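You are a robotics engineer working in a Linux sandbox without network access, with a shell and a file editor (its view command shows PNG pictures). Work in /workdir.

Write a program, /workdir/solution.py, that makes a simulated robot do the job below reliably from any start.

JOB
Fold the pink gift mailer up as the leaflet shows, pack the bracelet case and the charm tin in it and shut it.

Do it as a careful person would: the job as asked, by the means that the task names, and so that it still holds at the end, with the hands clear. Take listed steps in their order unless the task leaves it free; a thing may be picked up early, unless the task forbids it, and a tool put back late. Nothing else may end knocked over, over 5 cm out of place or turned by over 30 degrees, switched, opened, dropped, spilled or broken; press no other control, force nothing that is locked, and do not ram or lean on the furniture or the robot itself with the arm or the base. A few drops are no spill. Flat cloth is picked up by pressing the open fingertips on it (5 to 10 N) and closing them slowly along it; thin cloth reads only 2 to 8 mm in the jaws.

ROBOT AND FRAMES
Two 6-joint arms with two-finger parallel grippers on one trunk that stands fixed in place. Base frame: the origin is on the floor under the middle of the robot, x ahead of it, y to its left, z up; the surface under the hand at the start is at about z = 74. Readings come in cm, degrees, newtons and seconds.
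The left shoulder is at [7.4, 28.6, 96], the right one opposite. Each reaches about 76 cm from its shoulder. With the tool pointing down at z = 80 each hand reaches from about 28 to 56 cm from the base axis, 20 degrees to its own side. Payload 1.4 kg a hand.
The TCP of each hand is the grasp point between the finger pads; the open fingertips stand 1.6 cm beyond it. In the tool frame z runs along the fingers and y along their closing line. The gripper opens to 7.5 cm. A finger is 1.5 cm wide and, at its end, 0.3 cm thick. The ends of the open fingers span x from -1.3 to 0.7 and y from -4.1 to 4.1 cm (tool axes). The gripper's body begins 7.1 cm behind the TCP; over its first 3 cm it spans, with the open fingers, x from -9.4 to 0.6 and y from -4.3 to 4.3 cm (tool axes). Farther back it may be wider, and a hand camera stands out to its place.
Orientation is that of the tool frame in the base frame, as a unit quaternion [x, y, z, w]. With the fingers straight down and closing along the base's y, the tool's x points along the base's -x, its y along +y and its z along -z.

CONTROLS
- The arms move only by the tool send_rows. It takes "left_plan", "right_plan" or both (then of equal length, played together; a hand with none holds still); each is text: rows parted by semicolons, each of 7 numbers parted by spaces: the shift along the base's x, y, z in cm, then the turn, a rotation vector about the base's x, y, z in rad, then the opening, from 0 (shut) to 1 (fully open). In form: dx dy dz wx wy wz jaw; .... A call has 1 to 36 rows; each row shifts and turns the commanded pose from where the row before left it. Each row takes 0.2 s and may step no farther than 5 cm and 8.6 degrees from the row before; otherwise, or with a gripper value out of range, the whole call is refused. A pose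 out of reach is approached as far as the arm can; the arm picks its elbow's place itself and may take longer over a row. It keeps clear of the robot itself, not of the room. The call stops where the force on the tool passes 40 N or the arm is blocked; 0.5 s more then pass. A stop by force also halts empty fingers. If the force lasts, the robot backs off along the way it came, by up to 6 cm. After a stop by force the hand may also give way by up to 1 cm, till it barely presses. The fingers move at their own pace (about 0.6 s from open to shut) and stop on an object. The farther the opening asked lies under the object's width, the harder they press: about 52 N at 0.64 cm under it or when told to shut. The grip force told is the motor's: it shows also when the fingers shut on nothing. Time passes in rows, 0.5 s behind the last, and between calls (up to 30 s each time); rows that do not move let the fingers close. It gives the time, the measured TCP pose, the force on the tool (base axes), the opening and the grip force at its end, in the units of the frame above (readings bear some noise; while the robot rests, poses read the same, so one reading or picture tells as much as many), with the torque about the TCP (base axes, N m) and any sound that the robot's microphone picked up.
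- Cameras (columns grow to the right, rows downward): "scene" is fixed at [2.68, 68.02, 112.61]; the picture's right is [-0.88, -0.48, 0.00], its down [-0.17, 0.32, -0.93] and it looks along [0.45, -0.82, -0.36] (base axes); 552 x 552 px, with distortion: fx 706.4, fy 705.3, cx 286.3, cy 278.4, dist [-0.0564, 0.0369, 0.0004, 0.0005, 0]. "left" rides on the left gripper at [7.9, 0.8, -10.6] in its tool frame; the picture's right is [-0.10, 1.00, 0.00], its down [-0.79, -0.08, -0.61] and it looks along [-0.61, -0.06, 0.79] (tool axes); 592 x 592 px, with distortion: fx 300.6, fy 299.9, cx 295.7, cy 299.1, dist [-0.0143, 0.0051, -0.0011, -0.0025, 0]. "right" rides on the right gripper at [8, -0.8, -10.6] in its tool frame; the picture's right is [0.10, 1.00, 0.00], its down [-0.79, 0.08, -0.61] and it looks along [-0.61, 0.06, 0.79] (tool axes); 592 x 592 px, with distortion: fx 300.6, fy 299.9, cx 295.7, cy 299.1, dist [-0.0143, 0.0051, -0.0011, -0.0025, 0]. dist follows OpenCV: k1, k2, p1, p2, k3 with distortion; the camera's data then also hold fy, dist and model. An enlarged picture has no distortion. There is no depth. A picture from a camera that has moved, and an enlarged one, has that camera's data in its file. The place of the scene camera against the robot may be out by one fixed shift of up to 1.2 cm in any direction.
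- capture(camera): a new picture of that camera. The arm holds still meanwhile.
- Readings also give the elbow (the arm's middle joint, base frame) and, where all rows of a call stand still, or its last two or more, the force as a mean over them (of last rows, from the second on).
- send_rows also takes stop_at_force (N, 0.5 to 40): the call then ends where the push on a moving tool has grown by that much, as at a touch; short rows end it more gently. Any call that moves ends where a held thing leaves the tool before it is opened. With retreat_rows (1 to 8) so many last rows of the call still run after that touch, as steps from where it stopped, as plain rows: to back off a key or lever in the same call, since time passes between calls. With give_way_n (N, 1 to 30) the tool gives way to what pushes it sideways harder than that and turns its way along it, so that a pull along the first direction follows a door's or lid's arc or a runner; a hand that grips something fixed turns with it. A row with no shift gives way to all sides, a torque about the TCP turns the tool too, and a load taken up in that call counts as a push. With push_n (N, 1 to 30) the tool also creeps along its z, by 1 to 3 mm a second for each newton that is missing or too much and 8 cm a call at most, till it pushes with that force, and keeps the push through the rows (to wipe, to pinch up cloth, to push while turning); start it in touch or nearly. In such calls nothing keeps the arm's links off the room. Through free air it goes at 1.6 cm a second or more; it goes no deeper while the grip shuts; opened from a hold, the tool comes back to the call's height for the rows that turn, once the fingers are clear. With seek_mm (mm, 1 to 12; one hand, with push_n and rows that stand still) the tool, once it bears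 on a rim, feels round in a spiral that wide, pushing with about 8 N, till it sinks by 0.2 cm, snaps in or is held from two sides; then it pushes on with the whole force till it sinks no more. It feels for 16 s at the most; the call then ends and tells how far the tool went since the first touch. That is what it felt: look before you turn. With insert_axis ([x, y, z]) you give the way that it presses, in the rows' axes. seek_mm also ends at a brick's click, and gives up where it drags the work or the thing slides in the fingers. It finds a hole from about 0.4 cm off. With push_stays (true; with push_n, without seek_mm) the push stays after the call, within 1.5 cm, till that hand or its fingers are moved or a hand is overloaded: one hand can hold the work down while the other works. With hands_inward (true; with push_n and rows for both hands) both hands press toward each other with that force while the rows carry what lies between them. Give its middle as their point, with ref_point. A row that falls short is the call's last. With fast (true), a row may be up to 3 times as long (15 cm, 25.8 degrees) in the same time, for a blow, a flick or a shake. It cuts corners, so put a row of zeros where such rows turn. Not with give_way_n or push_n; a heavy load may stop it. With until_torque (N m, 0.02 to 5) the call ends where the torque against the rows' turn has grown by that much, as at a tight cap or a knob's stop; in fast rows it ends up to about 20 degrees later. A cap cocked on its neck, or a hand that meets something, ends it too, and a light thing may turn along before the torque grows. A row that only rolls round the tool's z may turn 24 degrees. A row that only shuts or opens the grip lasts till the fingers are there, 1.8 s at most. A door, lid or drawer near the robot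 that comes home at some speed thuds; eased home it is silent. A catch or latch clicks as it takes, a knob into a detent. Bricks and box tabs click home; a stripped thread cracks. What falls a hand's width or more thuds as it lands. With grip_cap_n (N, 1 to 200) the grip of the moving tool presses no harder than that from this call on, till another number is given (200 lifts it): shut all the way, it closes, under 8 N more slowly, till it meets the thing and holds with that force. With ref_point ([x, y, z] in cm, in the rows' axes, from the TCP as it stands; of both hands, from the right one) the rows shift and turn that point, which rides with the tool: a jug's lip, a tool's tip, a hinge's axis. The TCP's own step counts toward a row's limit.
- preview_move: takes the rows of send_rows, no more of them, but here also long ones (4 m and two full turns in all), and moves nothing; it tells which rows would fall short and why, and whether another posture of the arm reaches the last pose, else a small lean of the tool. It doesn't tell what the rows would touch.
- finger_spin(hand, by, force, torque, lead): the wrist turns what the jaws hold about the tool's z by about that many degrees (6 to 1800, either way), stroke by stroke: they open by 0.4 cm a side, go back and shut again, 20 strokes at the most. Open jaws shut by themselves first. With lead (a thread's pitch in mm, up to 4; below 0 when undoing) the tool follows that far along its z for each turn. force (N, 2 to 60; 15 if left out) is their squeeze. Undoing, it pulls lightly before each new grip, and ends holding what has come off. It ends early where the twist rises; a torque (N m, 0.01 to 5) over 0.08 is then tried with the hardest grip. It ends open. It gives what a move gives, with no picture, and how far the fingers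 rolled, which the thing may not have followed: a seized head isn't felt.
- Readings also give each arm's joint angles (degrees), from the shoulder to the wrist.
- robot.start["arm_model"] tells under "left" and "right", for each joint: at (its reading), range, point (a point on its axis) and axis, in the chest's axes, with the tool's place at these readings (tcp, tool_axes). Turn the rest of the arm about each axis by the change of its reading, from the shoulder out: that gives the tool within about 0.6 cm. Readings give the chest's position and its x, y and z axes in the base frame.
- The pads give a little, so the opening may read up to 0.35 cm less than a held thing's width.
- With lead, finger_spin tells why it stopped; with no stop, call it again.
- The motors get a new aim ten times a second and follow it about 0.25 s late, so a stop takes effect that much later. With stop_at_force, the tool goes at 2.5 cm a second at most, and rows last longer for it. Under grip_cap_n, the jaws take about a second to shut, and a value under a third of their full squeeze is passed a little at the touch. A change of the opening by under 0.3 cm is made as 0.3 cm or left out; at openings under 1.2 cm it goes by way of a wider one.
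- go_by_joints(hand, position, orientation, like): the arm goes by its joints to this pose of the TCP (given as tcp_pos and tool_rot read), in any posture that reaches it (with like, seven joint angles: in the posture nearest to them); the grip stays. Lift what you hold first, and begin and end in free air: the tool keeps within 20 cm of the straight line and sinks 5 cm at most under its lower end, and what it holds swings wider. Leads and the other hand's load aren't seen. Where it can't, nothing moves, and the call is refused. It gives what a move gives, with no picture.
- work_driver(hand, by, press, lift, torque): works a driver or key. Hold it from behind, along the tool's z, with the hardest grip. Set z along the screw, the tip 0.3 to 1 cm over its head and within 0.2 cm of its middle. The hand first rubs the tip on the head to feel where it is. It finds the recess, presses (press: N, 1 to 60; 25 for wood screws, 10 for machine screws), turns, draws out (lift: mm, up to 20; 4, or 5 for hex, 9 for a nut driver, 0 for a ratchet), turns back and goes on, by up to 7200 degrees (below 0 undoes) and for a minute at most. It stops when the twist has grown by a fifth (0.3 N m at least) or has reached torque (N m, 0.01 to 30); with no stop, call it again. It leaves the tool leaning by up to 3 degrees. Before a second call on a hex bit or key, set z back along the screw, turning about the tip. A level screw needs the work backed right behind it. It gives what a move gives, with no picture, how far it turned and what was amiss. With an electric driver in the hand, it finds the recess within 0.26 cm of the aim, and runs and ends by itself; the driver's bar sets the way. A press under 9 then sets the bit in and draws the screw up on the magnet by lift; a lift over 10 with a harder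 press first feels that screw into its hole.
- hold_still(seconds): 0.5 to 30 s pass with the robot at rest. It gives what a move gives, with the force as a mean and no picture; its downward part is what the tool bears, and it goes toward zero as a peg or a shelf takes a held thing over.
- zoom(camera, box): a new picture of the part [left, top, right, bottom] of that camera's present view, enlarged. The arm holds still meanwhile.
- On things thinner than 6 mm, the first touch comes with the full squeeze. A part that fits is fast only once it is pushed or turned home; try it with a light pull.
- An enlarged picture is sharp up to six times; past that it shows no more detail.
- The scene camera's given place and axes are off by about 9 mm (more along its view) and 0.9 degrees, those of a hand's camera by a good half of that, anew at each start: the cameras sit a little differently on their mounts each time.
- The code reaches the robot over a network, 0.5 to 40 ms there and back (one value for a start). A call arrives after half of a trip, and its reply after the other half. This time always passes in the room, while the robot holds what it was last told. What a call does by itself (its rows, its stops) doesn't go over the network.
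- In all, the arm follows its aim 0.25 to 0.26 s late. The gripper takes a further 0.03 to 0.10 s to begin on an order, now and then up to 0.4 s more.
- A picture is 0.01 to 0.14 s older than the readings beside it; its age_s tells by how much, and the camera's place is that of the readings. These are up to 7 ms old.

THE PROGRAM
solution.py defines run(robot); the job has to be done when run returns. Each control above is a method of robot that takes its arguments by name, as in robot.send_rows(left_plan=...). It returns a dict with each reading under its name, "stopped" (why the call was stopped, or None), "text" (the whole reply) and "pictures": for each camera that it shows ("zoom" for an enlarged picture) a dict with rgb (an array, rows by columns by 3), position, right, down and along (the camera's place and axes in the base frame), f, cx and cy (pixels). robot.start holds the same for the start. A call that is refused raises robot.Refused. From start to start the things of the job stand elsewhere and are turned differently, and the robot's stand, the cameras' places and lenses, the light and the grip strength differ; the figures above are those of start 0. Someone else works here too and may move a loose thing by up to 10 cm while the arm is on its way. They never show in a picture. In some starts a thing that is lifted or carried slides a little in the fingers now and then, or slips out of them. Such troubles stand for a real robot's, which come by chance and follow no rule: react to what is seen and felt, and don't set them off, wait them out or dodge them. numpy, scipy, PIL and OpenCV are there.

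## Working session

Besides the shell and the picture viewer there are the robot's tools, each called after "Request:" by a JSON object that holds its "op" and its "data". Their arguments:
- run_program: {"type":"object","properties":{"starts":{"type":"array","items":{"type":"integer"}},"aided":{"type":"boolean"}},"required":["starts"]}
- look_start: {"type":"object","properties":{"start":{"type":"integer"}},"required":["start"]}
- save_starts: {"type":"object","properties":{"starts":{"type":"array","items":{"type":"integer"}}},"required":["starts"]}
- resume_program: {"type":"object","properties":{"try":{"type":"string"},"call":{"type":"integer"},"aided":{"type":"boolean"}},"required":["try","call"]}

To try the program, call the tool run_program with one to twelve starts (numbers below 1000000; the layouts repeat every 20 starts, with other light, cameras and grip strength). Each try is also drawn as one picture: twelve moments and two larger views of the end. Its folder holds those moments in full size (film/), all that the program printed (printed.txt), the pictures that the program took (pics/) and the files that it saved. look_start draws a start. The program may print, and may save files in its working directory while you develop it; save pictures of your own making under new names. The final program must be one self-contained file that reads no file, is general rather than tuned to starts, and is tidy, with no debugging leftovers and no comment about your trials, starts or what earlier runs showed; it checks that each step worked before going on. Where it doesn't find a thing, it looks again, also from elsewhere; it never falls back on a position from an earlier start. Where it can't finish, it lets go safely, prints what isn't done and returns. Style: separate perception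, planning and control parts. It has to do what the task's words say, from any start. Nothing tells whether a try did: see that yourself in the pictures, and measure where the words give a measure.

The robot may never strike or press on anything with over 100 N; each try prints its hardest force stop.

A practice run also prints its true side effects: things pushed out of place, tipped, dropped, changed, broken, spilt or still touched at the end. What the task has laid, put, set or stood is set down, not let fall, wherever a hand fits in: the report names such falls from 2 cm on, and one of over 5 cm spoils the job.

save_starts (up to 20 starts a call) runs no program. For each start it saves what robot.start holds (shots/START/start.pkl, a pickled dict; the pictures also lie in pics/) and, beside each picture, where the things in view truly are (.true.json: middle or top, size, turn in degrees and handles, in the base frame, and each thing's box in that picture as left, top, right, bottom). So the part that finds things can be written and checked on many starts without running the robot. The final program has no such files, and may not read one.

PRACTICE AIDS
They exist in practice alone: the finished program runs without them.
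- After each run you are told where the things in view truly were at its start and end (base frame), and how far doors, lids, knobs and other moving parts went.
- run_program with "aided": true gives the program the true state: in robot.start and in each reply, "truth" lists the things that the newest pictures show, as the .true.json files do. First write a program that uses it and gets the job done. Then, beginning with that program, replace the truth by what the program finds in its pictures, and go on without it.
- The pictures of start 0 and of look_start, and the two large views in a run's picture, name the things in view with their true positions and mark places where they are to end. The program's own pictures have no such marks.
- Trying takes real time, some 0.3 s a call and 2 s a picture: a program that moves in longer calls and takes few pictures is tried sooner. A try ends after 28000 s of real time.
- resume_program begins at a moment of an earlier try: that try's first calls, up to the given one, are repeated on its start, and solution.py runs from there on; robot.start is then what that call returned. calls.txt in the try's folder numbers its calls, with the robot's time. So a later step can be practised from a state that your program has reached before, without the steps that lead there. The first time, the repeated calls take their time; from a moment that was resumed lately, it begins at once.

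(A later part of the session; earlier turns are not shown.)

```bash
cd /workdir; cat src/d_control.py
```

```text
# =============================================================================
# Control
# =============================================================================

JAW = 7.5
SERVO_GIVE = 1 / vec(5.2, 5.2, 5.2, 0.35, 0.35, 0.35)    # degrees per N m


class Station:
    """A place on a hand's way: the true pose, the opening, and the force exerted at the tool point ref."""

    def __init__(self, pose, jaw=None, push=(0, 0, 0), ref=TIP):
        self.pose, self.jaw, self.push, self.ref = pose, jaw, np.asarray(push, float), np.asarray(ref, float)

    @property
    def point(self):
        return carry(self.pose, self.ref)

    def shifted(self, shift):
        return Station(frame(None, shift) @ self.pose, self.jaw, self.push, self.ref)

    def toward(self, other, share):
        rotation = turn(np.degrees(turn_vector(other.pose[:3, :3] @ self.pose[:3, :3].T)), share) @ self.pose[:3, :3]
        ref = (1 - share) * self.ref + share * other.ref
        point = (1 - share) * self.point + share * other.point
        return Station(frame(rotation, point - rotation @ ref), (1 - share) * self.jaw + share * other.jaw,
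                       (1 - share) * self.push + share * other.push, ref)


class Control:
    """Moves the hands to true poses, by way of the estimate of the arms' errors."""

    def __init__(self, robot):
        self.robot = robot
        self.reading = robot.start
        chest = np.array(robot.start["chest position"], float)
        self.arms = {h: Arm(robot.start["arm_model"][h], chest) for h in HANDS}
        self.estimate = Estimate(self.arms)
        self.sent, self.aimed, self.station = {}, {}, {}
        self.clicks = 0
        for hand in HANDS:
            self.rebase(hand, min(JAW, round(self.opening(hand), 1)))

    # ---- readings

    def read_pose(self, hand):
        return frame(Rotation.from_quat(self.reading[hand + "_tool_rot"]).as_matrix(),
                     self.reading[hand + "_tcp_pos"])

    def joints(self, hand):
        return np.array(self.reading[hand + "_joint angles"], float)[JOINTS]

    def opening(self, hand):
        return self.reading[hand + "_grip_width"]

    def force(self, hand):
        return np.array(self.reading.get(hand + "_mean force", self.reading[hand + "_force"]), float)

    def pose(self, hand):
        """Where the tool truly is."""
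        return self.estimate.correction(hand, self.joints(hand)) @ self.read_pose(hand)

    def count_clicks(self):
        self.clicks += " ".join(re.findall(r"heard:.*", self.reading["text"])).count("click")

    def picture(self, hand, box=None):
        if box is None:
            data = self.robot.capture(camera=hand)["pictures"][hand]
        else:
            data = self.robot.zoom(camera=hand, box=list(box))["pictures"]["zoom"]
        return Picture(data, hand, self.joints(hand), self.read_pose(hand), self.opening(hand))

    # ---- from stations to rows

    def rebase(self, hand, jaw):
        """Takes the place where the hand stands as the place where it is told to be."""
        self.sent[hand], self.aimed[hand] = self.read_pose(hand), self.joints(hand)
        self.station[hand] = Station(self.pose(hand), jaw)

    def anchor(self, hand):
        """In free air: tells the arm outright to be where it is, so that later rows start from a known pose."""
        pose, joints, reading = self.read_pose(hand), self.joints(hand), self.reading
        with suppress(self.robot.Refused):
            self.reading = self.robot.go_by_joints(hand=hand, position=reading[hand + "_tcp_pos"],
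                                                   orientation=reading[hand + "_tool_rot"], like=reading[hand + "_joint angles"])
            self.sent[hand], self.aimed[hand] = pose, joints
            self.station[hand] = Station(self.pose(hand), self.station[hand].jaw)

    def joints_for(self, hand, station, seed):
        """The joint aims that bring the tool to a station with its force, and the miss."""
        arm = self.arms[hand]
        for _ in range(3):
            offsets, shoulder = self.estimate.arm_errors(hand, seed)
            goal = invert(shoulder) @ station.pose
            true, _ = arm.solve(goal, seed + offsets, margin=-8)
            seed, change = true - offsets, np.abs(true - offsets - seed).max()
            if change < 4:
                break
        pose, points, axes = arm.chain(true)
        torque = np.cross(axes, carry(pose, station.ref) - points) @ station.push / 100
        joints = seed + torque * (SERVO_GIVE + self.estimate.sag(hand))
        allowed = np.clip(joints, arm.limits[:, 0] + 1.5, arm.limits[:, 1] - 1.5)
        reached = arm.chain(true + allowed - joints)[0]
        miss = np.r_[goal[:3, 3] - reached[:3, 3], 15 * turn_vector(goal[:3, :3] @ reached[:3, :3].T)]
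        return allowed, np.linalg.norm(miss)

    def reaches(self, hand, station):
        """Whether the arm gets to a station with its hand and wrist clear of the trunk."""
        joints, miss = self.joints_for(hand, station, self.arms[hand].rest)
        pose, points, _ = self.arms[hand].chain(joints)
        return miss < 0.1 and pose[0, 3] > 19 and points[3:, 0].min() > 21.5

    def rows(self, hand, stations, step, exact=True):
        """Stations and joint aims, row by row, along straight lines."""
        out, last, joints = [], self.station[hand], self.aimed[hand]
        for station in stations:
            station = Station(station.pose, last.jaw if station.jaw is None else station.jaw, station.push, station.ref)
            way = np.linalg.norm(carry(last.pose, station.ref) - station.point)
            angle = np.degrees(np.linalg.norm(turn_vector(station.pose[:3, :3] @ last.pose[:3, :3].T)))
            push = np.linalg.norm(station.push - last.push)
            count = int(np.ceil(max(way / step, angle / min(7.0, 2 + 3 * step), push / 8, 1e-6)))
            for k in range(1, count + 1):
                between = last.toward(station, k / count)
                joints, miss = self.joints_for(hand, between, joints)
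                if exact and miss > (0.4 if k == count else 1.2):
                    raise Trouble(f"the {hand} hand cannot reach along its path")
                out.append((between, joints))
            last = station
        return out

    def send(self, rows, **options):
        """Sends rows, each a station and joint aims for one or both hands; returns why they were cut short."""
        plans = {hand: [] for hand in rows[0]}
        for row in rows:
            for hand, (station, joints) in row.items():
                pose, last = self.arms[hand].chain(joints)[0], self.sent[hand]
                numbers = [*(pose[:3, 3] - last[:3, 3]), *turn_vector(pose[:3, :3] @ last[:3, :3].T),
                           np.clip(station.jaw / JAW, 0, 1)]
                plans[hand].append(" ".join(f"{v:.5f}" for v in numbers))
                self.station[hand], self.aimed[hand], self.sent[hand] = station, joints, pose
        self.reading = self.robot.send_rows(**{hand + "_plan": "; ".join(plan) for hand, plan in plans.items()},
                                            **options)
        self.count_clicks()
        return self.reading["stopped"] or next((k for k in self.reading if "out of reach" in k), None)

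    def split(self, rows):
        """The same rows, with more put between those that lie too far apart."""
        out, last = [], dict(self.aimed)
        for row in rows:
            count = 1
            for hand, (_, joints) in row.items():
                step = invert(self.arms[hand].chain(last[hand])[0]) @ self.arms[hand].chain(joints)[0]
                count = max(count, np.linalg.norm(step[:3, 3]) / 4.4, np.degrees(np.linalg.norm(turn_vector(step[:3, :3]))) / 7.6)
            for share in np.linspace(0, 1, int(np.ceil(count)) + 1)[1:]:
                out.append({hand: (station, last[hand] + share * (joints - last[hand]))
                            for hand, (station, joints) in row.items()})
            last.update({hand: joints for hand, (_, joints) in row.items()})
        return out

    def play(self, paths, **options):
        """Plays paths for one or both hands, and goes on where card only slipped from between the fingers."""
        length = max(len(path) for path in paths.values())
        rows = self.split([{hand: path[min(k, len(path) - 1)] for hand, path in paths.items()} for k in range(length)])
        slips = 0
        while rows:
            fault = self.send(rows[:36], **options)
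            if not fault:
                rows = rows[36:]
                continue
            still = {hand: (self.station[hand], self.aimed[hand]) for hand in HANDS}
            for hand in HANDS:
                self.rebase(hand, self.station[hand].jaw)
            slips += 1
            if "left the tool" not in fault or slips > 6:
                raise Trouble(f"a move was cut short: {fault}")
            stopped_in = re.search(r"row (\d+)", fault)
            done = min(int(stopped_in.group(1)) if stopped_in else 36, len(rows), 36) - 1
            rows = self.split([{**still, **row} for row in rows[done:]])

    def move(self, hand, *stations, step=3.0, rest=0, exact=True, **options):
        path = self.rows(hand, stations, step, exact)
        self.play({hand: path + path[-1:] * rest}, **options)

    def settle(self, hand, station, tries=3, within=0.15):
        """Shifts the aim till the tool has caught up with a station that it trails."""
        shift = np.zeros(3)
        for _ in range(tries):
            miss = station.point - carry(self.pose(hand), station.ref)
            if np.linalg.norm(miss) < within:
                break
            shift += np.clip(0.8 * miss, -1, 1)
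            self.move(hand, station.shifted(shift), step=1.0)

    def move_both(self, step=3.0, **stations):
        """Moves both hands so that they pass their stations together."""
        for pair in zip(*stations.values()):
            self.play({hand: self.rows(hand, [station], step) for hand, station in zip(stations, pair)})

    def swing(self, **stations):
        """Takes hands through free air by their joints."""
        paths = {}
        for hand, station in stations.items():
            start = self.aimed[hand]
            goal, miss = self.joints_for(hand, station, self.arms[hand].rest)
            if miss > 0.3:
                raise Trouble(f"the {hand} hand cannot reach its place")
            station = Station(station.pose, self.station[hand].jaw if station.jaw is None else station.jaw, ref=station.ref)
            count = int(np.ceil(max((np.abs(goal - start) / (3, 3, 4, 5, 5, 5)).max(), 1)))
            paths[hand] = [(station, start + (goal - start) * k / count) for k in range(1, count + 1)]
        self.play(paths)

    def grip(self, hand, jaw, rows=5, **options):
        now = self.station[hand]
        self.play({hand: [(Station(now.pose, jaw, now.push, now.ref), self.aimed[hand])] * rows}, **options)

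    def wait(self, seconds):
        self.reading = self.robot.hold_still(seconds=seconds)
        self.count_clicks()

    def feel_down(self, hand, station, start):
        """Lowers the tool, from so far over a station, till it touches; returns how far over it the aim then is."""
        for lift in np.arange(start, -2.0, -0.3):
            self.move(hand, station.shifted(lift * EZ), step=1.0)
            if self.force(hand)[2] > 9:
                return lift
        raise Trouble(f"the {hand} hand finds nothing to press on")

    def bear_down(self, hand, station, start=0.5):
        """Sets the tool down by feel and presses with a station's push; returns how far that lifts the aim."""
        bare, wanted = Station(station.pose, station.jaw, ref=station.ref), -station.push[2]
        lift = self.feel_down(hand, bare, start)
        tips = [carry(self.arms[hand].chain(self.joints_for(hand, s, self.aimed[hand])[0])[0], s.ref) for s in (bare, station)]
        give = (tips[0][2] - tips[1][2]) / wanted
        lift += give * (0.7 * self.force(hand)[2] + 0.3 * wanted)
        for _ in range(6):
            self.move(hand, station.shifted(lift * EZ), step=1.0, rest=1)
            excess = self.force(hand)[2] - wanted
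            if abs(excess) < 2.5:
                break
            lift += np.clip(0.6 * give * excess, -0.5, 0.5)
        return lift

    def press_along(self, hand, stations, lift, chunk=3, **options):
        """Follows stations that press down, keeping their push by feel; returns the last lift of the aim."""
        for first in range(0, len(stations), chunk):
            part = stations[first:first + chunk]
            self.move(hand, *[station.shifted(lift * EZ) for station in part], step=0.8, **options)
            lift += np.clip((self.force(hand)[2] + part[-1].push[2]) / 35, -0.3, 0.4)
        return lift
```

```bash
cd /workdir; cat src/e_planning.py
```

```text
# =============================================================================
# Planning
# =============================================================================

OWN = {"left": 1, "right": -1}
OTHER = {"left": "right", "right": "left"}
SETTING_TIME = 8.0
TRAY = ("front", "roll", "inner", "far side", "near side", "far front ear", "near front ear")
SIGHT = vec(1.7, 0, 16.7)       # the tool point in the middle of the camera's clear view


def tool_pose(point, heading, lean=0.0, toward=0.0, ref=TIP):
    """The tool with its point ref at a place, turned by heading and leaning toward a bearing."""
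    rotation = turn(vec(-sin(toward), cos(toward), 0), lean) @ turn(EZ, heading) @ FINGERS_DOWN
    return frame(rotation, np.asarray(point, float) - rotation @ ref)


def fingertip(side, gap):
    """The tool point at the end of one finger."""
    return TIP + (0, side * (gap / 2 + 0.12), 0)


def on_table(point, heading, lean=0.0, toward=0.0, jaw=None, push=(0, 0, 0), ref=TIP):
    """A station in the base's axes, with its height from the table."""
    return Station(tool_pose(np.add(point, (0, 0, TABLE)), heading, lean, toward, ref), jaw, push, ref)


def touches(station, points, margin=0.3):
    """Whether the hand at a station would meet any of these points."""
    x, y, z = carry(invert(station.pose), points).T
    depth, beside = TIP[2] - z + margin, np.abs(y) - station.jaw / 2
    fingers = ((depth > 0) & (x > -0.6 - 1.02 * depth - margin) & (x < 0.8 + margin)
               & (beside > -margin) & (beside < 0.35 + 0.35 * depth + margin) & (depth < 9))
    body = (depth >= 9) & (depth < 26) & (x > -9.7) & (x < np.where(depth > 10.6, 11.3, 1)) & (np.abs(y) < 4.8)
    return (fingers | body).any()


class Crease:
    """The place where a panel that lies on the table is worked: on its hinge, facing out by a bearing."""

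    def __init__(self, x, y, bearing, width):
        self.origin, self.bearing, self.width = vec(x, y, 0), bearing, width
        self.out = vec(cos(bearing), sin(bearing), 0)

    def point(self, out, up):
        return self.origin + out * self.out + up * EZ


class Mover:
    """Ways of the hands about the mailer, and looks at it."""

    def __init__(self, robot):
        self.control = Control(robot)
        self.estimate = self.control.estimate
        self.parked = {}
        self.mount_known = set()
        self.sightings = {}
        self.room = None
        self.locked = False
        self.lost = False
        self.unsure = {}
        self.surveys = 0

    @property
    def pose(self):
        return self.estimate.mean[Estimate.POSE].copy()

    def angle(self, hinge):
        return self.estimate.angles[hinge]

    def at(self, point, heading, lean=0.0, toward=0.0, jaw=None, push=(0, 0, 0), ref=TIP, mailer=None):
        """A station in the mailer's axes, with its height from the table."""
        x, y, yaw = self.pose if mailer is None else mailer
        base = frame(turn(EZ, yaw), (x, y, TABLE))
        return Station(base @ tool_pose(point, heading, lean, toward, ref), jaw, base[:3, :3] @ vec(*push), ref)

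    def folded(self, panel, **angles):
        """A panel's pose in the mailer's axes, with some hinges at other angles."""
        return panel_frames(frame(None, EZ * CARD / 2), {**self.estimate.angles, **angles})[panel]

    def travel_height(self):
        """A height at which the fingertips clear the mailer as it stands."""
        frames = self.estimate.frames()
        return 3.0 + max(carry(frames[name], np.c_[panel.outline, np.zeros(len(panel.outline))])[:, 2].max()
                         for name, panel in PANELS.items())

    def raised(self, hand, station, height):
        """A station lifted to a height, and leant toward the shoulder if it is out of reach there."""
        point = vec(*station.point[:2], max(height, station.point[2]))
        axis = unit(np.cross(EZ, self.control.arms[hand].points[0] - point))
        for lean in (0, 8, 16, 24):
            rotation = turn(axis, lean) @ station.pose[:3, :3]
            leant = Station(frame(rotation, point - rotation @ station.ref), station.jaw, ref=station.ref)
            if self.control.reaches(hand, leant):
                break
        return leant

    def rise(self, hand, height=None):
        now, height = self.control.station[hand], height or self.travel_height()
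        if now.point[2] < height - 0.5:
            self.control.move(hand, self.raised(hand, now, height), exact=False)

    def come_over(self, hand, station, height=None):
        height = height or self.travel_height()
        self.rise(hand, height)
        self.control.swing(**{hand: self.raised(hand, station, height)})

    def park(self, *hands):
        """Takes hands out to their own sides."""
        away = [hand for hand in hands if self.control.station[hand] is not self.parked.get(hand)]
        for hand in away:
            self.rise(hand, self.travel_height() + 3)
        if away:
            self.control.swing(**{hand: on_table((29, OWN[hand] * 38, 18), -OWN[hand] * 20) for hand in away})
        self.parked.update({hand: self.control.station[hand] for hand in away})

    def hold_down(self, hand, x, y, heading, lean, toward, force=20):
        def press(height, push=0):
            return self.at((x, y, height), heading, lean, toward, 0, (0, 0, -push))

        self.come_over(hand, press(2))
        self.control.move(hand, press(1.2))
        self.control.bear_down(hand, press(CARD, force))

    def let_go(self, hand, jaw=4):
        self.control.grip(hand, jaw, rows=3)
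        self.rise(hand)

    def back_off(self):
        """Lets go of the card, draws both hands back along their fingers and lifts them clear."""
        control = self.control
        for hand in HANDS:
            now = control.station[hand]
            with suppress(Trouble):
                if now.point[2] < self.travel_height() - 0.5:
                    free = Station(now.pose, min(control.opening(hand) + 1.3, JAW), ref=now.ref)
                    control.move(hand, free, rest=3, exact=False, grip_cap_n=200)
                    control.move(hand, free.shifted(-4 * now.pose[:3, 2]), step=1.5, exact=False)
        for hand in HANDS:
            with suppress(Trouble):
                self.rise(hand)
            control.anchor(hand)

    # ---- looking

    @contextmanager
    def checked(self, hand, y, changed=None, side=1):
        """Frames a piece of work: backs off if it goes wrong, and in any case looks at what came of it."""
        try:
            yield
        except Trouble as trouble:
            print(f"Backing off: {trouble}.")
            self.back_off()
        self.look(hand, y, changed, side)

    def picture_from(self, hand, station):
        self.control.swing(**{hand: station})
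        if hand not in self.mount_known and self.estimate.see_fingertips(self.control.picture(hand, (170, 190, 430, 450))):
            self.mount_known.add(hand)
        return self.control.picture(hand)

    def look(self, hand, y, changed=None, side=1, alone=True):
        """Looks down on the mailer at y from two sides and brings the estimate up to date."""
        s = OWN[hand]
        self.unsure.update(changed or {})
        if alone:
            self.rise(hand)
            self.park(OTHER[hand])
        for back in (0, 9):
            views = [self.at((0, y, 3 + back / 2), -s * 90, 14 + back, s * 90, JAW, ref=SIGHT),
                     self.at((2.5 * side - 1.5, y, 3 + back / 2), -s * 15, 10 + back, s * 150, JAW, ref=SIGHT)]
            views = [self.raised(hand, view, 0) for view in views]
            self.rise(hand)
            pictures = [self.picture_from(hand, view) for view in views]
            self.estimate.loosen(1.0, 3.0)
            for hinge in HINGES:
                free = self.angle(hinge) > 3 and not (self.locked and hinge in TRAY)
                self.estimate.slacken(hinge, 1.5 if free else 0.2)
            if self.estimate.track(pictures, self.unsure):
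                self.unsure, self.lost = {}, False
                return pictures
        raise Trouble("the mailer is not where it was seen")

    def pictures_of_table(self):
        """Pictures of the whole table, from somewhat other places each time."""
        pictures, (dx, swerve) = [], ((0, 0), (-2, -25), (2, 25))[self.surveys % 3]
        self.surveys += 1
        for hand in HANDS:
            self.park(*HANDS)
            s = OWN[hand]
            for x, y, heading in ((40, 10, -20), (28, 6, -35), (38, 24, -90), (36, 52, -75)):
                view = on_table((x + dx, s * y, 18), s * (heading + swerve), jaw=JAW)
                pictures.append(self.picture_from(hand, self.raised(hand, view, self.travel_height())))
        self.park(*HANDS)
        return sorted(pictures, key=lambda picture: -(picture.contrast.colour > 0).sum())

    def note_things(self, pictures, things):
        """Keeps the best sighting of each thing; returns the things that were seen."""
        seen = []
        for thing in things:
            fit, place, yaw = max((thing.find(*view) for view in self.estimate.views(pictures)), key=lambda f: f[0])
            if fit > 0.78:
                self.sightings[thing] = (place, yaw)
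                seen.append(thing)
        return seen

    def survey(self):
        """Finds the blank, the free part of the table and the things to pack."""
        pictures = self.pictures_of_table()
        if not self.estimate.fit_pose(pictures):
            raise Trouble("the flat mailer is not to be seen")
        self.room, self.lost = Room(self.estimate.views(pictures), self.pose), False
        self.note_things(pictures, THINGS)

    def find_mailer(self):
        """Looks all over the table for the mailer, and at every crease that may have given way."""
        pictures = self.pictures_of_table()
        for hinge, angle in self.estimate.angles.items():
            if angle > 3 and not (self.locked and hinge in TRAY):
                self.unsure.setdefault(hinge, (max(angle - 30, 0), angle + 14))
        self.estimate.loosen(10, 15)
        self.estimate.track(pictures, self.unsure)
        self.look("left", 0)
        self.look("right", -16)

    def calibrate(self):
        """Learns each arm's errors from close pictures of the blank, in postures like those of the work."""
        x = min(38, self.room.depth(-25, 25) - 13)
        self.estimate.loosen(1.0, 3.0)
        for hand in ("right", "left"):
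            self.park(OTHER[hand])
            s = OWN[hand]
            for dx, y, z, heading, lean, toward in ((3, 16, 8, 0, 40, 90), (6, 12, 6, 10, 10, 170), (0, 2, 8, -95, 25, 90),
                                                    (7, 8, 6, -80, 5, 150), (-8, 8, 6, -85, 0, 0), (0, 8, 8, -60, 15, -90)):
                station = on_table((x + dx, s * y + self.pose[1] - 5, z), s * heading, lean, s * toward, JAW)
                if self.control.reaches(hand, station):
                    self.estimate.fit_pose([self.picture_from(hand, station)])


class Folder(Mover):
    """The folds."""

    def lift_edge(self, hand, crease, heading):
        """Bends a flat panel up: one fingertip pins its parent while the other pad carries its edge."""
        control, width, span = self.control, crease.width, JAW - 0.85
        inner = -np.sign(vec(-sin(heading), cos(heading), 0) @ crease.out)

        def pinch(roll, gap, press, jaw, height=0.0):
            return self.at(crease.point(width - span, CARD + height), heading, roll, crease.bearing + 180,
                           jaw, (0, 0, -press), fingertip(inner, gap))

        def squeeze(roll, jaw, lift):
            above = roll + 4 * (control.opening(hand) < JAW - 0.5)
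            path = [(above, control.station[hand].jaw)] * 2 + [(above, JAW)] * 2 + [(roll, JAW)] * 2 + [(roll, jaw)] * 4
            return control.press_along(hand, [pinch(r, span - 0.2, 28, opening) for r, opening in path], lift, chunk=10)

        def edge(angle):
            return vec(held - width * (1 - cos(angle)) + 0.15 * sin(angle), width * sin(angle) - 0.15 * cos(angle) - 0.15)

        self.come_over(hand, pinch(2, JAW, 0, JAW))
        control.move(hand, pinch(2, JAW, 0, JAW, 1.4), grip_cap_n=13)
        lift = control.bear_down(hand, pinch(2, JAW, 28, JAW), 0.8)
        for roll in np.arange(2, -4.5, -1.2):
            lift = squeeze(roll, span - 1.1, lift)
            if control.opening(hand) > span - 0.9:
                break
        roll -= 1.8
        lift = squeeze(roll, width - 1, lift)
        gap = held = control.opening(hand)
        offset, slant = edge(0) @ vec(sin(2.6), cos(2.6)), roll + 2.6
        for angles in np.arange(4, 37, 4).reshape(3, 3):
            if control.opening(hand) < max(gap, width) - 0.6:
                break
            stations = []
            for angle in angles:
                gap = np.sqrt(edge(angle) @ edge(angle) - offset ** 2)
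                roll = slant + np.degrees(np.arctan2(*edge(angle)[::-1]) - np.arctan2(offset, gap))
                stations.append(pinch(roll, gap, 28, width - 1))
            lift = control.press_along(hand, stations, lift)
        else:
            control.wait(SETTING_TIME / 2)
        control.move(hand, pinch(roll, JAW, 8, JAW, lift / 2), pinch(min(roll, 12), JAW, 5, JAW),
                     pinch(np.clip(roll, 0, 10), JAW, 0, JAW, 3), step=0.8)

    def fold_over(self, hand, crease, heading, lean, toward, start, end):
        """Carries a lifted panel over, well past upright, and lets the crease set."""
        control, width = self.control, crease.width

        def finger(out, up, push=(0, 0)):
            return self.at(crease.point(out, up), heading, lean, toward, 0, push[0] * crease.out + push[1] * EZ)

        def on_edge(angle):
            return finger(width * cos(angle) + 0.45, low + max(width * sin(angle) - 1.2, 0), (angle / 20 - 5, 2))

        def on_face(angle, force=0):
            radius = width - np.interp(angle, (100, 150), (0.9, 1.5))
            return finger(radius * cos(angle), CARD / 2 + radius * sin(angle), (-force * sin(angle), force * cos(angle)))

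        self.come_over(hand, finger(width + 1.5, 3))
        control.move(hand, finger(width + 1.5, 2), grip_cap_n=200)
        control.feel_down(hand, finger(width + 1.4, 0), 0.9)
        low = carry(control.pose(hand), TIP)[2] - TABLE + 0.3
        control.move(hand, finger(width + 1.4, low), finger(width * cos(start) + 0.5, low),
                     *[on_edge(a) for a in np.arange(start, 66, 10)], step=0.6)
        control.move(hand, *[on_face(a, 3) for a in [*range(80, end, 10), end]], step=1.5)
        control.settle(hand, on_face(end, 3))
        control.wait(SETTING_TIME)
        control.move(hand, *[on_face(a) for a in range(end - 10, int(0.6 * end) - 10, -10)], finger(3.5, width - 0.9), step=1.5)

    def grip_side(self, hand, side, y):
        """Takes a standing side wall by its top edge and keeps it nearly upright."""
        def grip(angle, jaw):
            station = self.at((side * (SIDE_X + 3.0 / np.tan(np.radians(angle))), y, 3.2), -OWN[hand] * 90, 35,
                              OWN[hand] * 90, jaw)
            tilt = small_frame(0.0, self.estimate.floor[:3, 1] * side * 4, station.point)
            return Station(tilt @ station.pose, jaw)

        angle = self.estimate.angles[SIDES[side] + " side"]
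        self.come_over(hand, grip(angle, 4))
        self.control.move(hand, grip(angle, 4), step=2, grip_cap_n=30)
        self.control.move(hand, grip(86, 0), rest=5)

    def sweep_ear(self, hand, side, end, start, stop):
        """Sweeps an ear in, well past square, and lets the crease set."""
        control = self.control
        hinge = vec(side * (SIDE_X + 0.15), end * EAR_Y, 2.5)

        def finger(angle, force=0.0, clear=0.7):
            along, normal = vec(-side * sin(angle), end * cos(angle), 0), vec(side * cos(angle), end * sin(angle), 0)
            radius = np.interp(angle, (90, 140), (4.8, 3.9))
            return self.at(hinge + radius * along + clear * normal, -end * 90, 38, end * 90, 0, -force * normal)

        self.come_over(hand, finger(start, clear=2.6))
        control.move(hand, finger(start, clear=2.6))
        control.move(hand, *[finger(a, a / 70) for a in [*np.arange(start, stop, 15), stop]], step=1.0)
        control.settle(hand, finger(stop, stop / 70))
        control.wait(SETTING_TIME)
        control.move(hand, *[finger(a) for a in (120, 100, 80, 60)], step=1.5)

    def astride_front(self, z, jaw, push=0):
        """The left hand's fingers on either side of the front wall."""
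        return self.at((0, 7.3, z), 0, jaw=jaw, push=(0, 0, -push))

    def roll_front(self):
        """Stands the front wall up and rolls its inner wall down over the ears; ends with both between the left fingers."""
        control = self.control

        def side_grip(x, z, jaw, push=0):
            return self.at((-x, -1.8, z), 90, 30, -90, jaw, (0, 0, -push))

        def finger(y, z, gap=0.0, which=-1):
            return self.at((0, y, z), 0, 48, 90, gap, ref=fingertip(which, gap))

        def on_inner(roll, inner, radius, lean):
            """One fingertip presses the inner wall while the other backs the front wall."""
            panel = self.folded("inner", front=90, roll=roll, inner=inner)
            point = carry(panel, (0, INNER_Y + radius, -0.3))
            gap = np.clip((7.95 - point[1]) / cos(lean) + 0.6, 3 if roll + inner < 140 else 0, JAW)
            return self.at(point, 0, lean, 90, gap, 18 / (radius + 0.6) * panel[:3, 2], fingertip(-1, gap))

        flat = self.angle("front") < 25
        self.come_over("left", finger(21.5, 9))
        self.come_over("right", side_grip(9.3, 8, 4))
        control.move("right", side_grip(9.3, 1.6, 4), step=2, grip_cap_n=40)
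        control.move("right", side_grip(SIDE_X, 1.3, 0), rest=5)
        control.move("right", side_grip(SIDE_X, 1.3, 0, 18))
        if flat:
            control.move("left", finger(21.5, 2), grip_cap_n=60)
            control.move("left", finger(20.5, 0.5), finger(18.8, 0.5), finger(18.0, 1.6), step=0.6)
            control.move("left", finger(15.4, 5.4), finger(12, 8.4), finger(8.6, 9.6, 3), step=0.8)
            for stage in ((12, 18, 3.2, 48), (28, 26, 3.2, 46), (40, 36, 3.1, 42)):
                control.move("left", on_inner(*stage), step=0.5)
        else:
            control.move("left", finger(20, 9, JAW, 1), finger(16, 2.4, JAW, 1), grip_cap_n=60)
            control.move("left", finger(8.2, 2.6, JAW, 1), step=0.8)
        for stage in ((48, 44, 2.8, 38), (54, 56, 2.9, 32), (62, 68, 3.4, 26), (68, 78, 3.8, 16), (70, 92, 3.7, 7), (70, 102, 3.7, 3)):
            control.move("left", on_inner(*stage), step=0.5)
        control.move("left", self.astride_front(2.3, 1.4), rest=3, grip_cap_n=12)
        control.move("left", self.astride_front(1.8, 0.2), rest=6, step=0.6, grip_cap_n=20)
        control.move("right", side_grip(SIDE_X, 1.3, 3), rest=3)
        control.move("right", side_grip(SIDE_X, 9, 3))

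    def press_tabs(self, clicks):
        """Presses the rolled wall home from the top, and works the inner wall to and fro till its tabs have clicked."""
        control = self.control

        def on_top(z, push=0):
            return self.at((-5.5, 7.9, z), -45, 45, -105, 0, (0, -0.2 * push, -push))

        control.swing(right=on_top(11).shifted(-6 * EY))
        control.move("right", on_top(8))
        control.move("right", on_top(6.5), step=0.5)
        for push, squeeze in ((14, 10), (21, 10), (27, 10), (27, 16), (29, 8), (29, 10)):
            control.move("right", on_top(6.2, push), step=0.5, rest=1)
            control.move("left", self.astride_front(2.0, 1.3), rest=4, grip_cap_n=60)
            if control.clicks > clicks and push > 25:
                break
            control.move("left", self.astride_front(2.0, 0.2), rest=6, grip_cap_n=squeeze)
            control.move("left", self.astride_front(1.6, 0.2, 15), rest=2)
        control.move("right", on_top(6.5), on_top(9), on_top(11).shifted(-8 * EY))

    def pinch_front(self):
        """The left hand holds the tray down by its front wall."""
        self.come_over("left", self.astride_front(8, 4))
        self.control.move("left", self.astride_front(3.8, 4), step=2, grip_cap_n=30)
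        self.control.grip("left", 0)
        self.control.move("left", self.astride_front(3.8, 0, 5))

    def lid_point(self, panel, y, back, lid, flap=0.0, out=0.0):
        """A point on the middle line of a panel behind the floor, so far off its outer face (mailer axes)."""
        return carry(self.folded(panel, back=back, lid=lid, flap=flap), (0, y, -out))

    def lid_lies(self):
        """Whether the lid's end is too near the table for a finger to pass under it."""
        return self.lid_point("lid", FLAP_Y, self.angle("back"), self.angle("lid"))[2] < 2.1

    def lift_lid(self):
        """Lifts the lid by its flap till it stays off the table."""
        control, flap = self.control, self.estimate.angles["flap"]

        def grip(back, jaw, depth=2.3):
            lid = min(back / 2, 8)
            lean = max(90 - flap - back - lid, -16)
            return self.at(self.lid_point("flap", FLAP_END + depth, back, lid, 90 - lean - back - lid), 0, lean, -90, jaw)

        self.come_over("right", grip(0, 3, -2))
        control.move("right", grip(0, 3, -2), grip(0, 3), step=1.5, grip_cap_n=30)
        control.grip("right", 0)
        control.move("right", *[grip(back, 0) for back in range(6, 43, 6)], step=1.5, exact=False)
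        control.wait(4)
        control.move("right", *[grip(back, 0) for back in (36, 30, 24, 18)], step=1.5, exact=False)
        control.grip("right", 3, rows=3)
        control.move("right", grip(18, 3, -3))

    def behind_lid(self, back, lid, radius, lean=48):
        """The right fingertips on the lid's outer face, so far from its hinge."""
        return self.at(self.lid_point("lid", LID_Y - radius, back, lid, out=0.45), 0, lean, -90, 0)

    def raise_back(self):
        """Takes the lid from below and pushes the back wall upright."""
        control, angles, lean = self.control, self.estimate.angles, 48
        along, under = vec(0, sin(lean), -cos(lean)), vec(0, -cos(lean), -sin(lean))

        def finger(point):
            return self.at(np.maximum(point, (0, -99, 1.3)), 0, lean, -90, 0)

        def under_end(rise):
            end = self.lid_point("lid", FLAP_Y, angles["back"] + 0.6 * rise, angles["lid"] + 0.4 * rise)
            return end + 2 * along + 0.65 * under

        rises = np.arange(0, 76 - angles["back"] - angles["lid"], 6)
        if len(rises):
            start = under_end(0) + (0, -0.5, -0.7)
            self.come_over("right", finger(start - 7 * EY))
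            control.move("right", finger(start - 7 * EY + 2 * EZ), step=2)
            control.move("right", finger(start - 4 * EY), step=0.8)
            control.settle("right", finger(start - 4 * EY), tries=1, within=0.3)
            control.move("right", control.station["right"].shifted(4 * self.estimate.floor[:3, 1]), step=1)
            control.move("right", *[finger(under_end(rise)) for rise in rises], finger((0, -14, 14)), step=1.5)
        else:
            self.come_over("right", finger((0, -17, 12)), TABLE + 14)
        for point in ((0, -11.4, 10), (0, -10, 5), (0, -8.2, 5)):
            control.move("right", finger(point), step=1.5)
        control.settle("right", finger((0, -8.2, 5)), tries=1)

    def close_lid(self):
        """With the back wall up: brings the lid over, tucks its flap in behind the front wall and presses it shut."""
        control = self.control

        def on_lid(angle, radius, lean=48, gap=0.0, force=None):
            force = 22 / radius if force is None else force
            return self.at(self.lid_point("lid", LID_Y - radius, 90, angle, out=0.2), 0, lean, -90, gap,
                           force * vec(0, cos(angle), -sin(angle)), fingertip(1, gap))

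        def astride(angle, force):
            """One finger presses the lid while the other backs the back wall."""
            return on_lid(angle, np.interp(angle, (60, 75, 90), (6.5, 7.0, 7.3)), np.interp(angle, (60, 90), (38, 12)), JAW, force)

        def backstop(z, lean, gap):
            return self.at((0, 7.7, z), 0, lean, 90, gap, ref=fingertip(1, gap))

        def tip(y, z, push=0):
            return self.at((0, y, z), 0, 55, 90, 0, (0, -push, 0))

        def on_flap(angle):
            return tip(*self.lid_point("flap", FLAP_Y - 3.8, 90, 58, angle, out=0.35)[1:], max(angle - 65, 0) / 14)

        control.move("right", self.behind_lid(78, 0, 0.0), self.behind_lid(80, 3, 6), on_lid(5, 7.5), on_lid(15, 7.5), step=1)
        control.move("left", backstop(3.8, 0, 1.2), rest=2)
        control.move("left", backstop(4.2, 0, 3), backstop(5.2, 15, 3), backstop(5.3, 55, 3), backstop(5.3, 55, 1.8), step=1)
        control.move("right", *[on_lid(angle, 7.5) for angle in (25, 35, 42, 52)], step=0.8)
        control.move("right", on_lid(54, 7.3, 24), on_lid(54, 7, 24, JAW), step=0.8, rest=3)
        control.move("right", on_lid(60, 6.5, 38, JAW), step=0.8)
        control.settle("right", on_lid(60, 6.5, 38, JAW))
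        control.move("left", tip(12.5, 6.5), tip(14, 11), tip(12, 14.5), on_flap(35), step=2)
        control.move("left", *[on_flap(angle) for angle in (50, 60, 70, 80, 90, 100, 112)], step=0.8)
        control.move_both(step=0.8, left=[tip(5.5, 8.4, 3), tip(5.7, 7.3, 3), tip(6.3, 7.2, 3)],
                          right=[astride(angle, 5) for angle in (66, 72, 77)])
        control.move("left", tip(12, 8.5), step=1.5)
        for angle in (80, 84):
            control.move("right", astride(angle, 8), step=0.6)
        control.wait(4)
        control.move("right", astride(80, 0), step=0.6)
        control.move("right", astride(80, 0).shifted((0, -1.5, 0)), astride(80, 0).shifted((0, -5, 8)), step=1.5)
```

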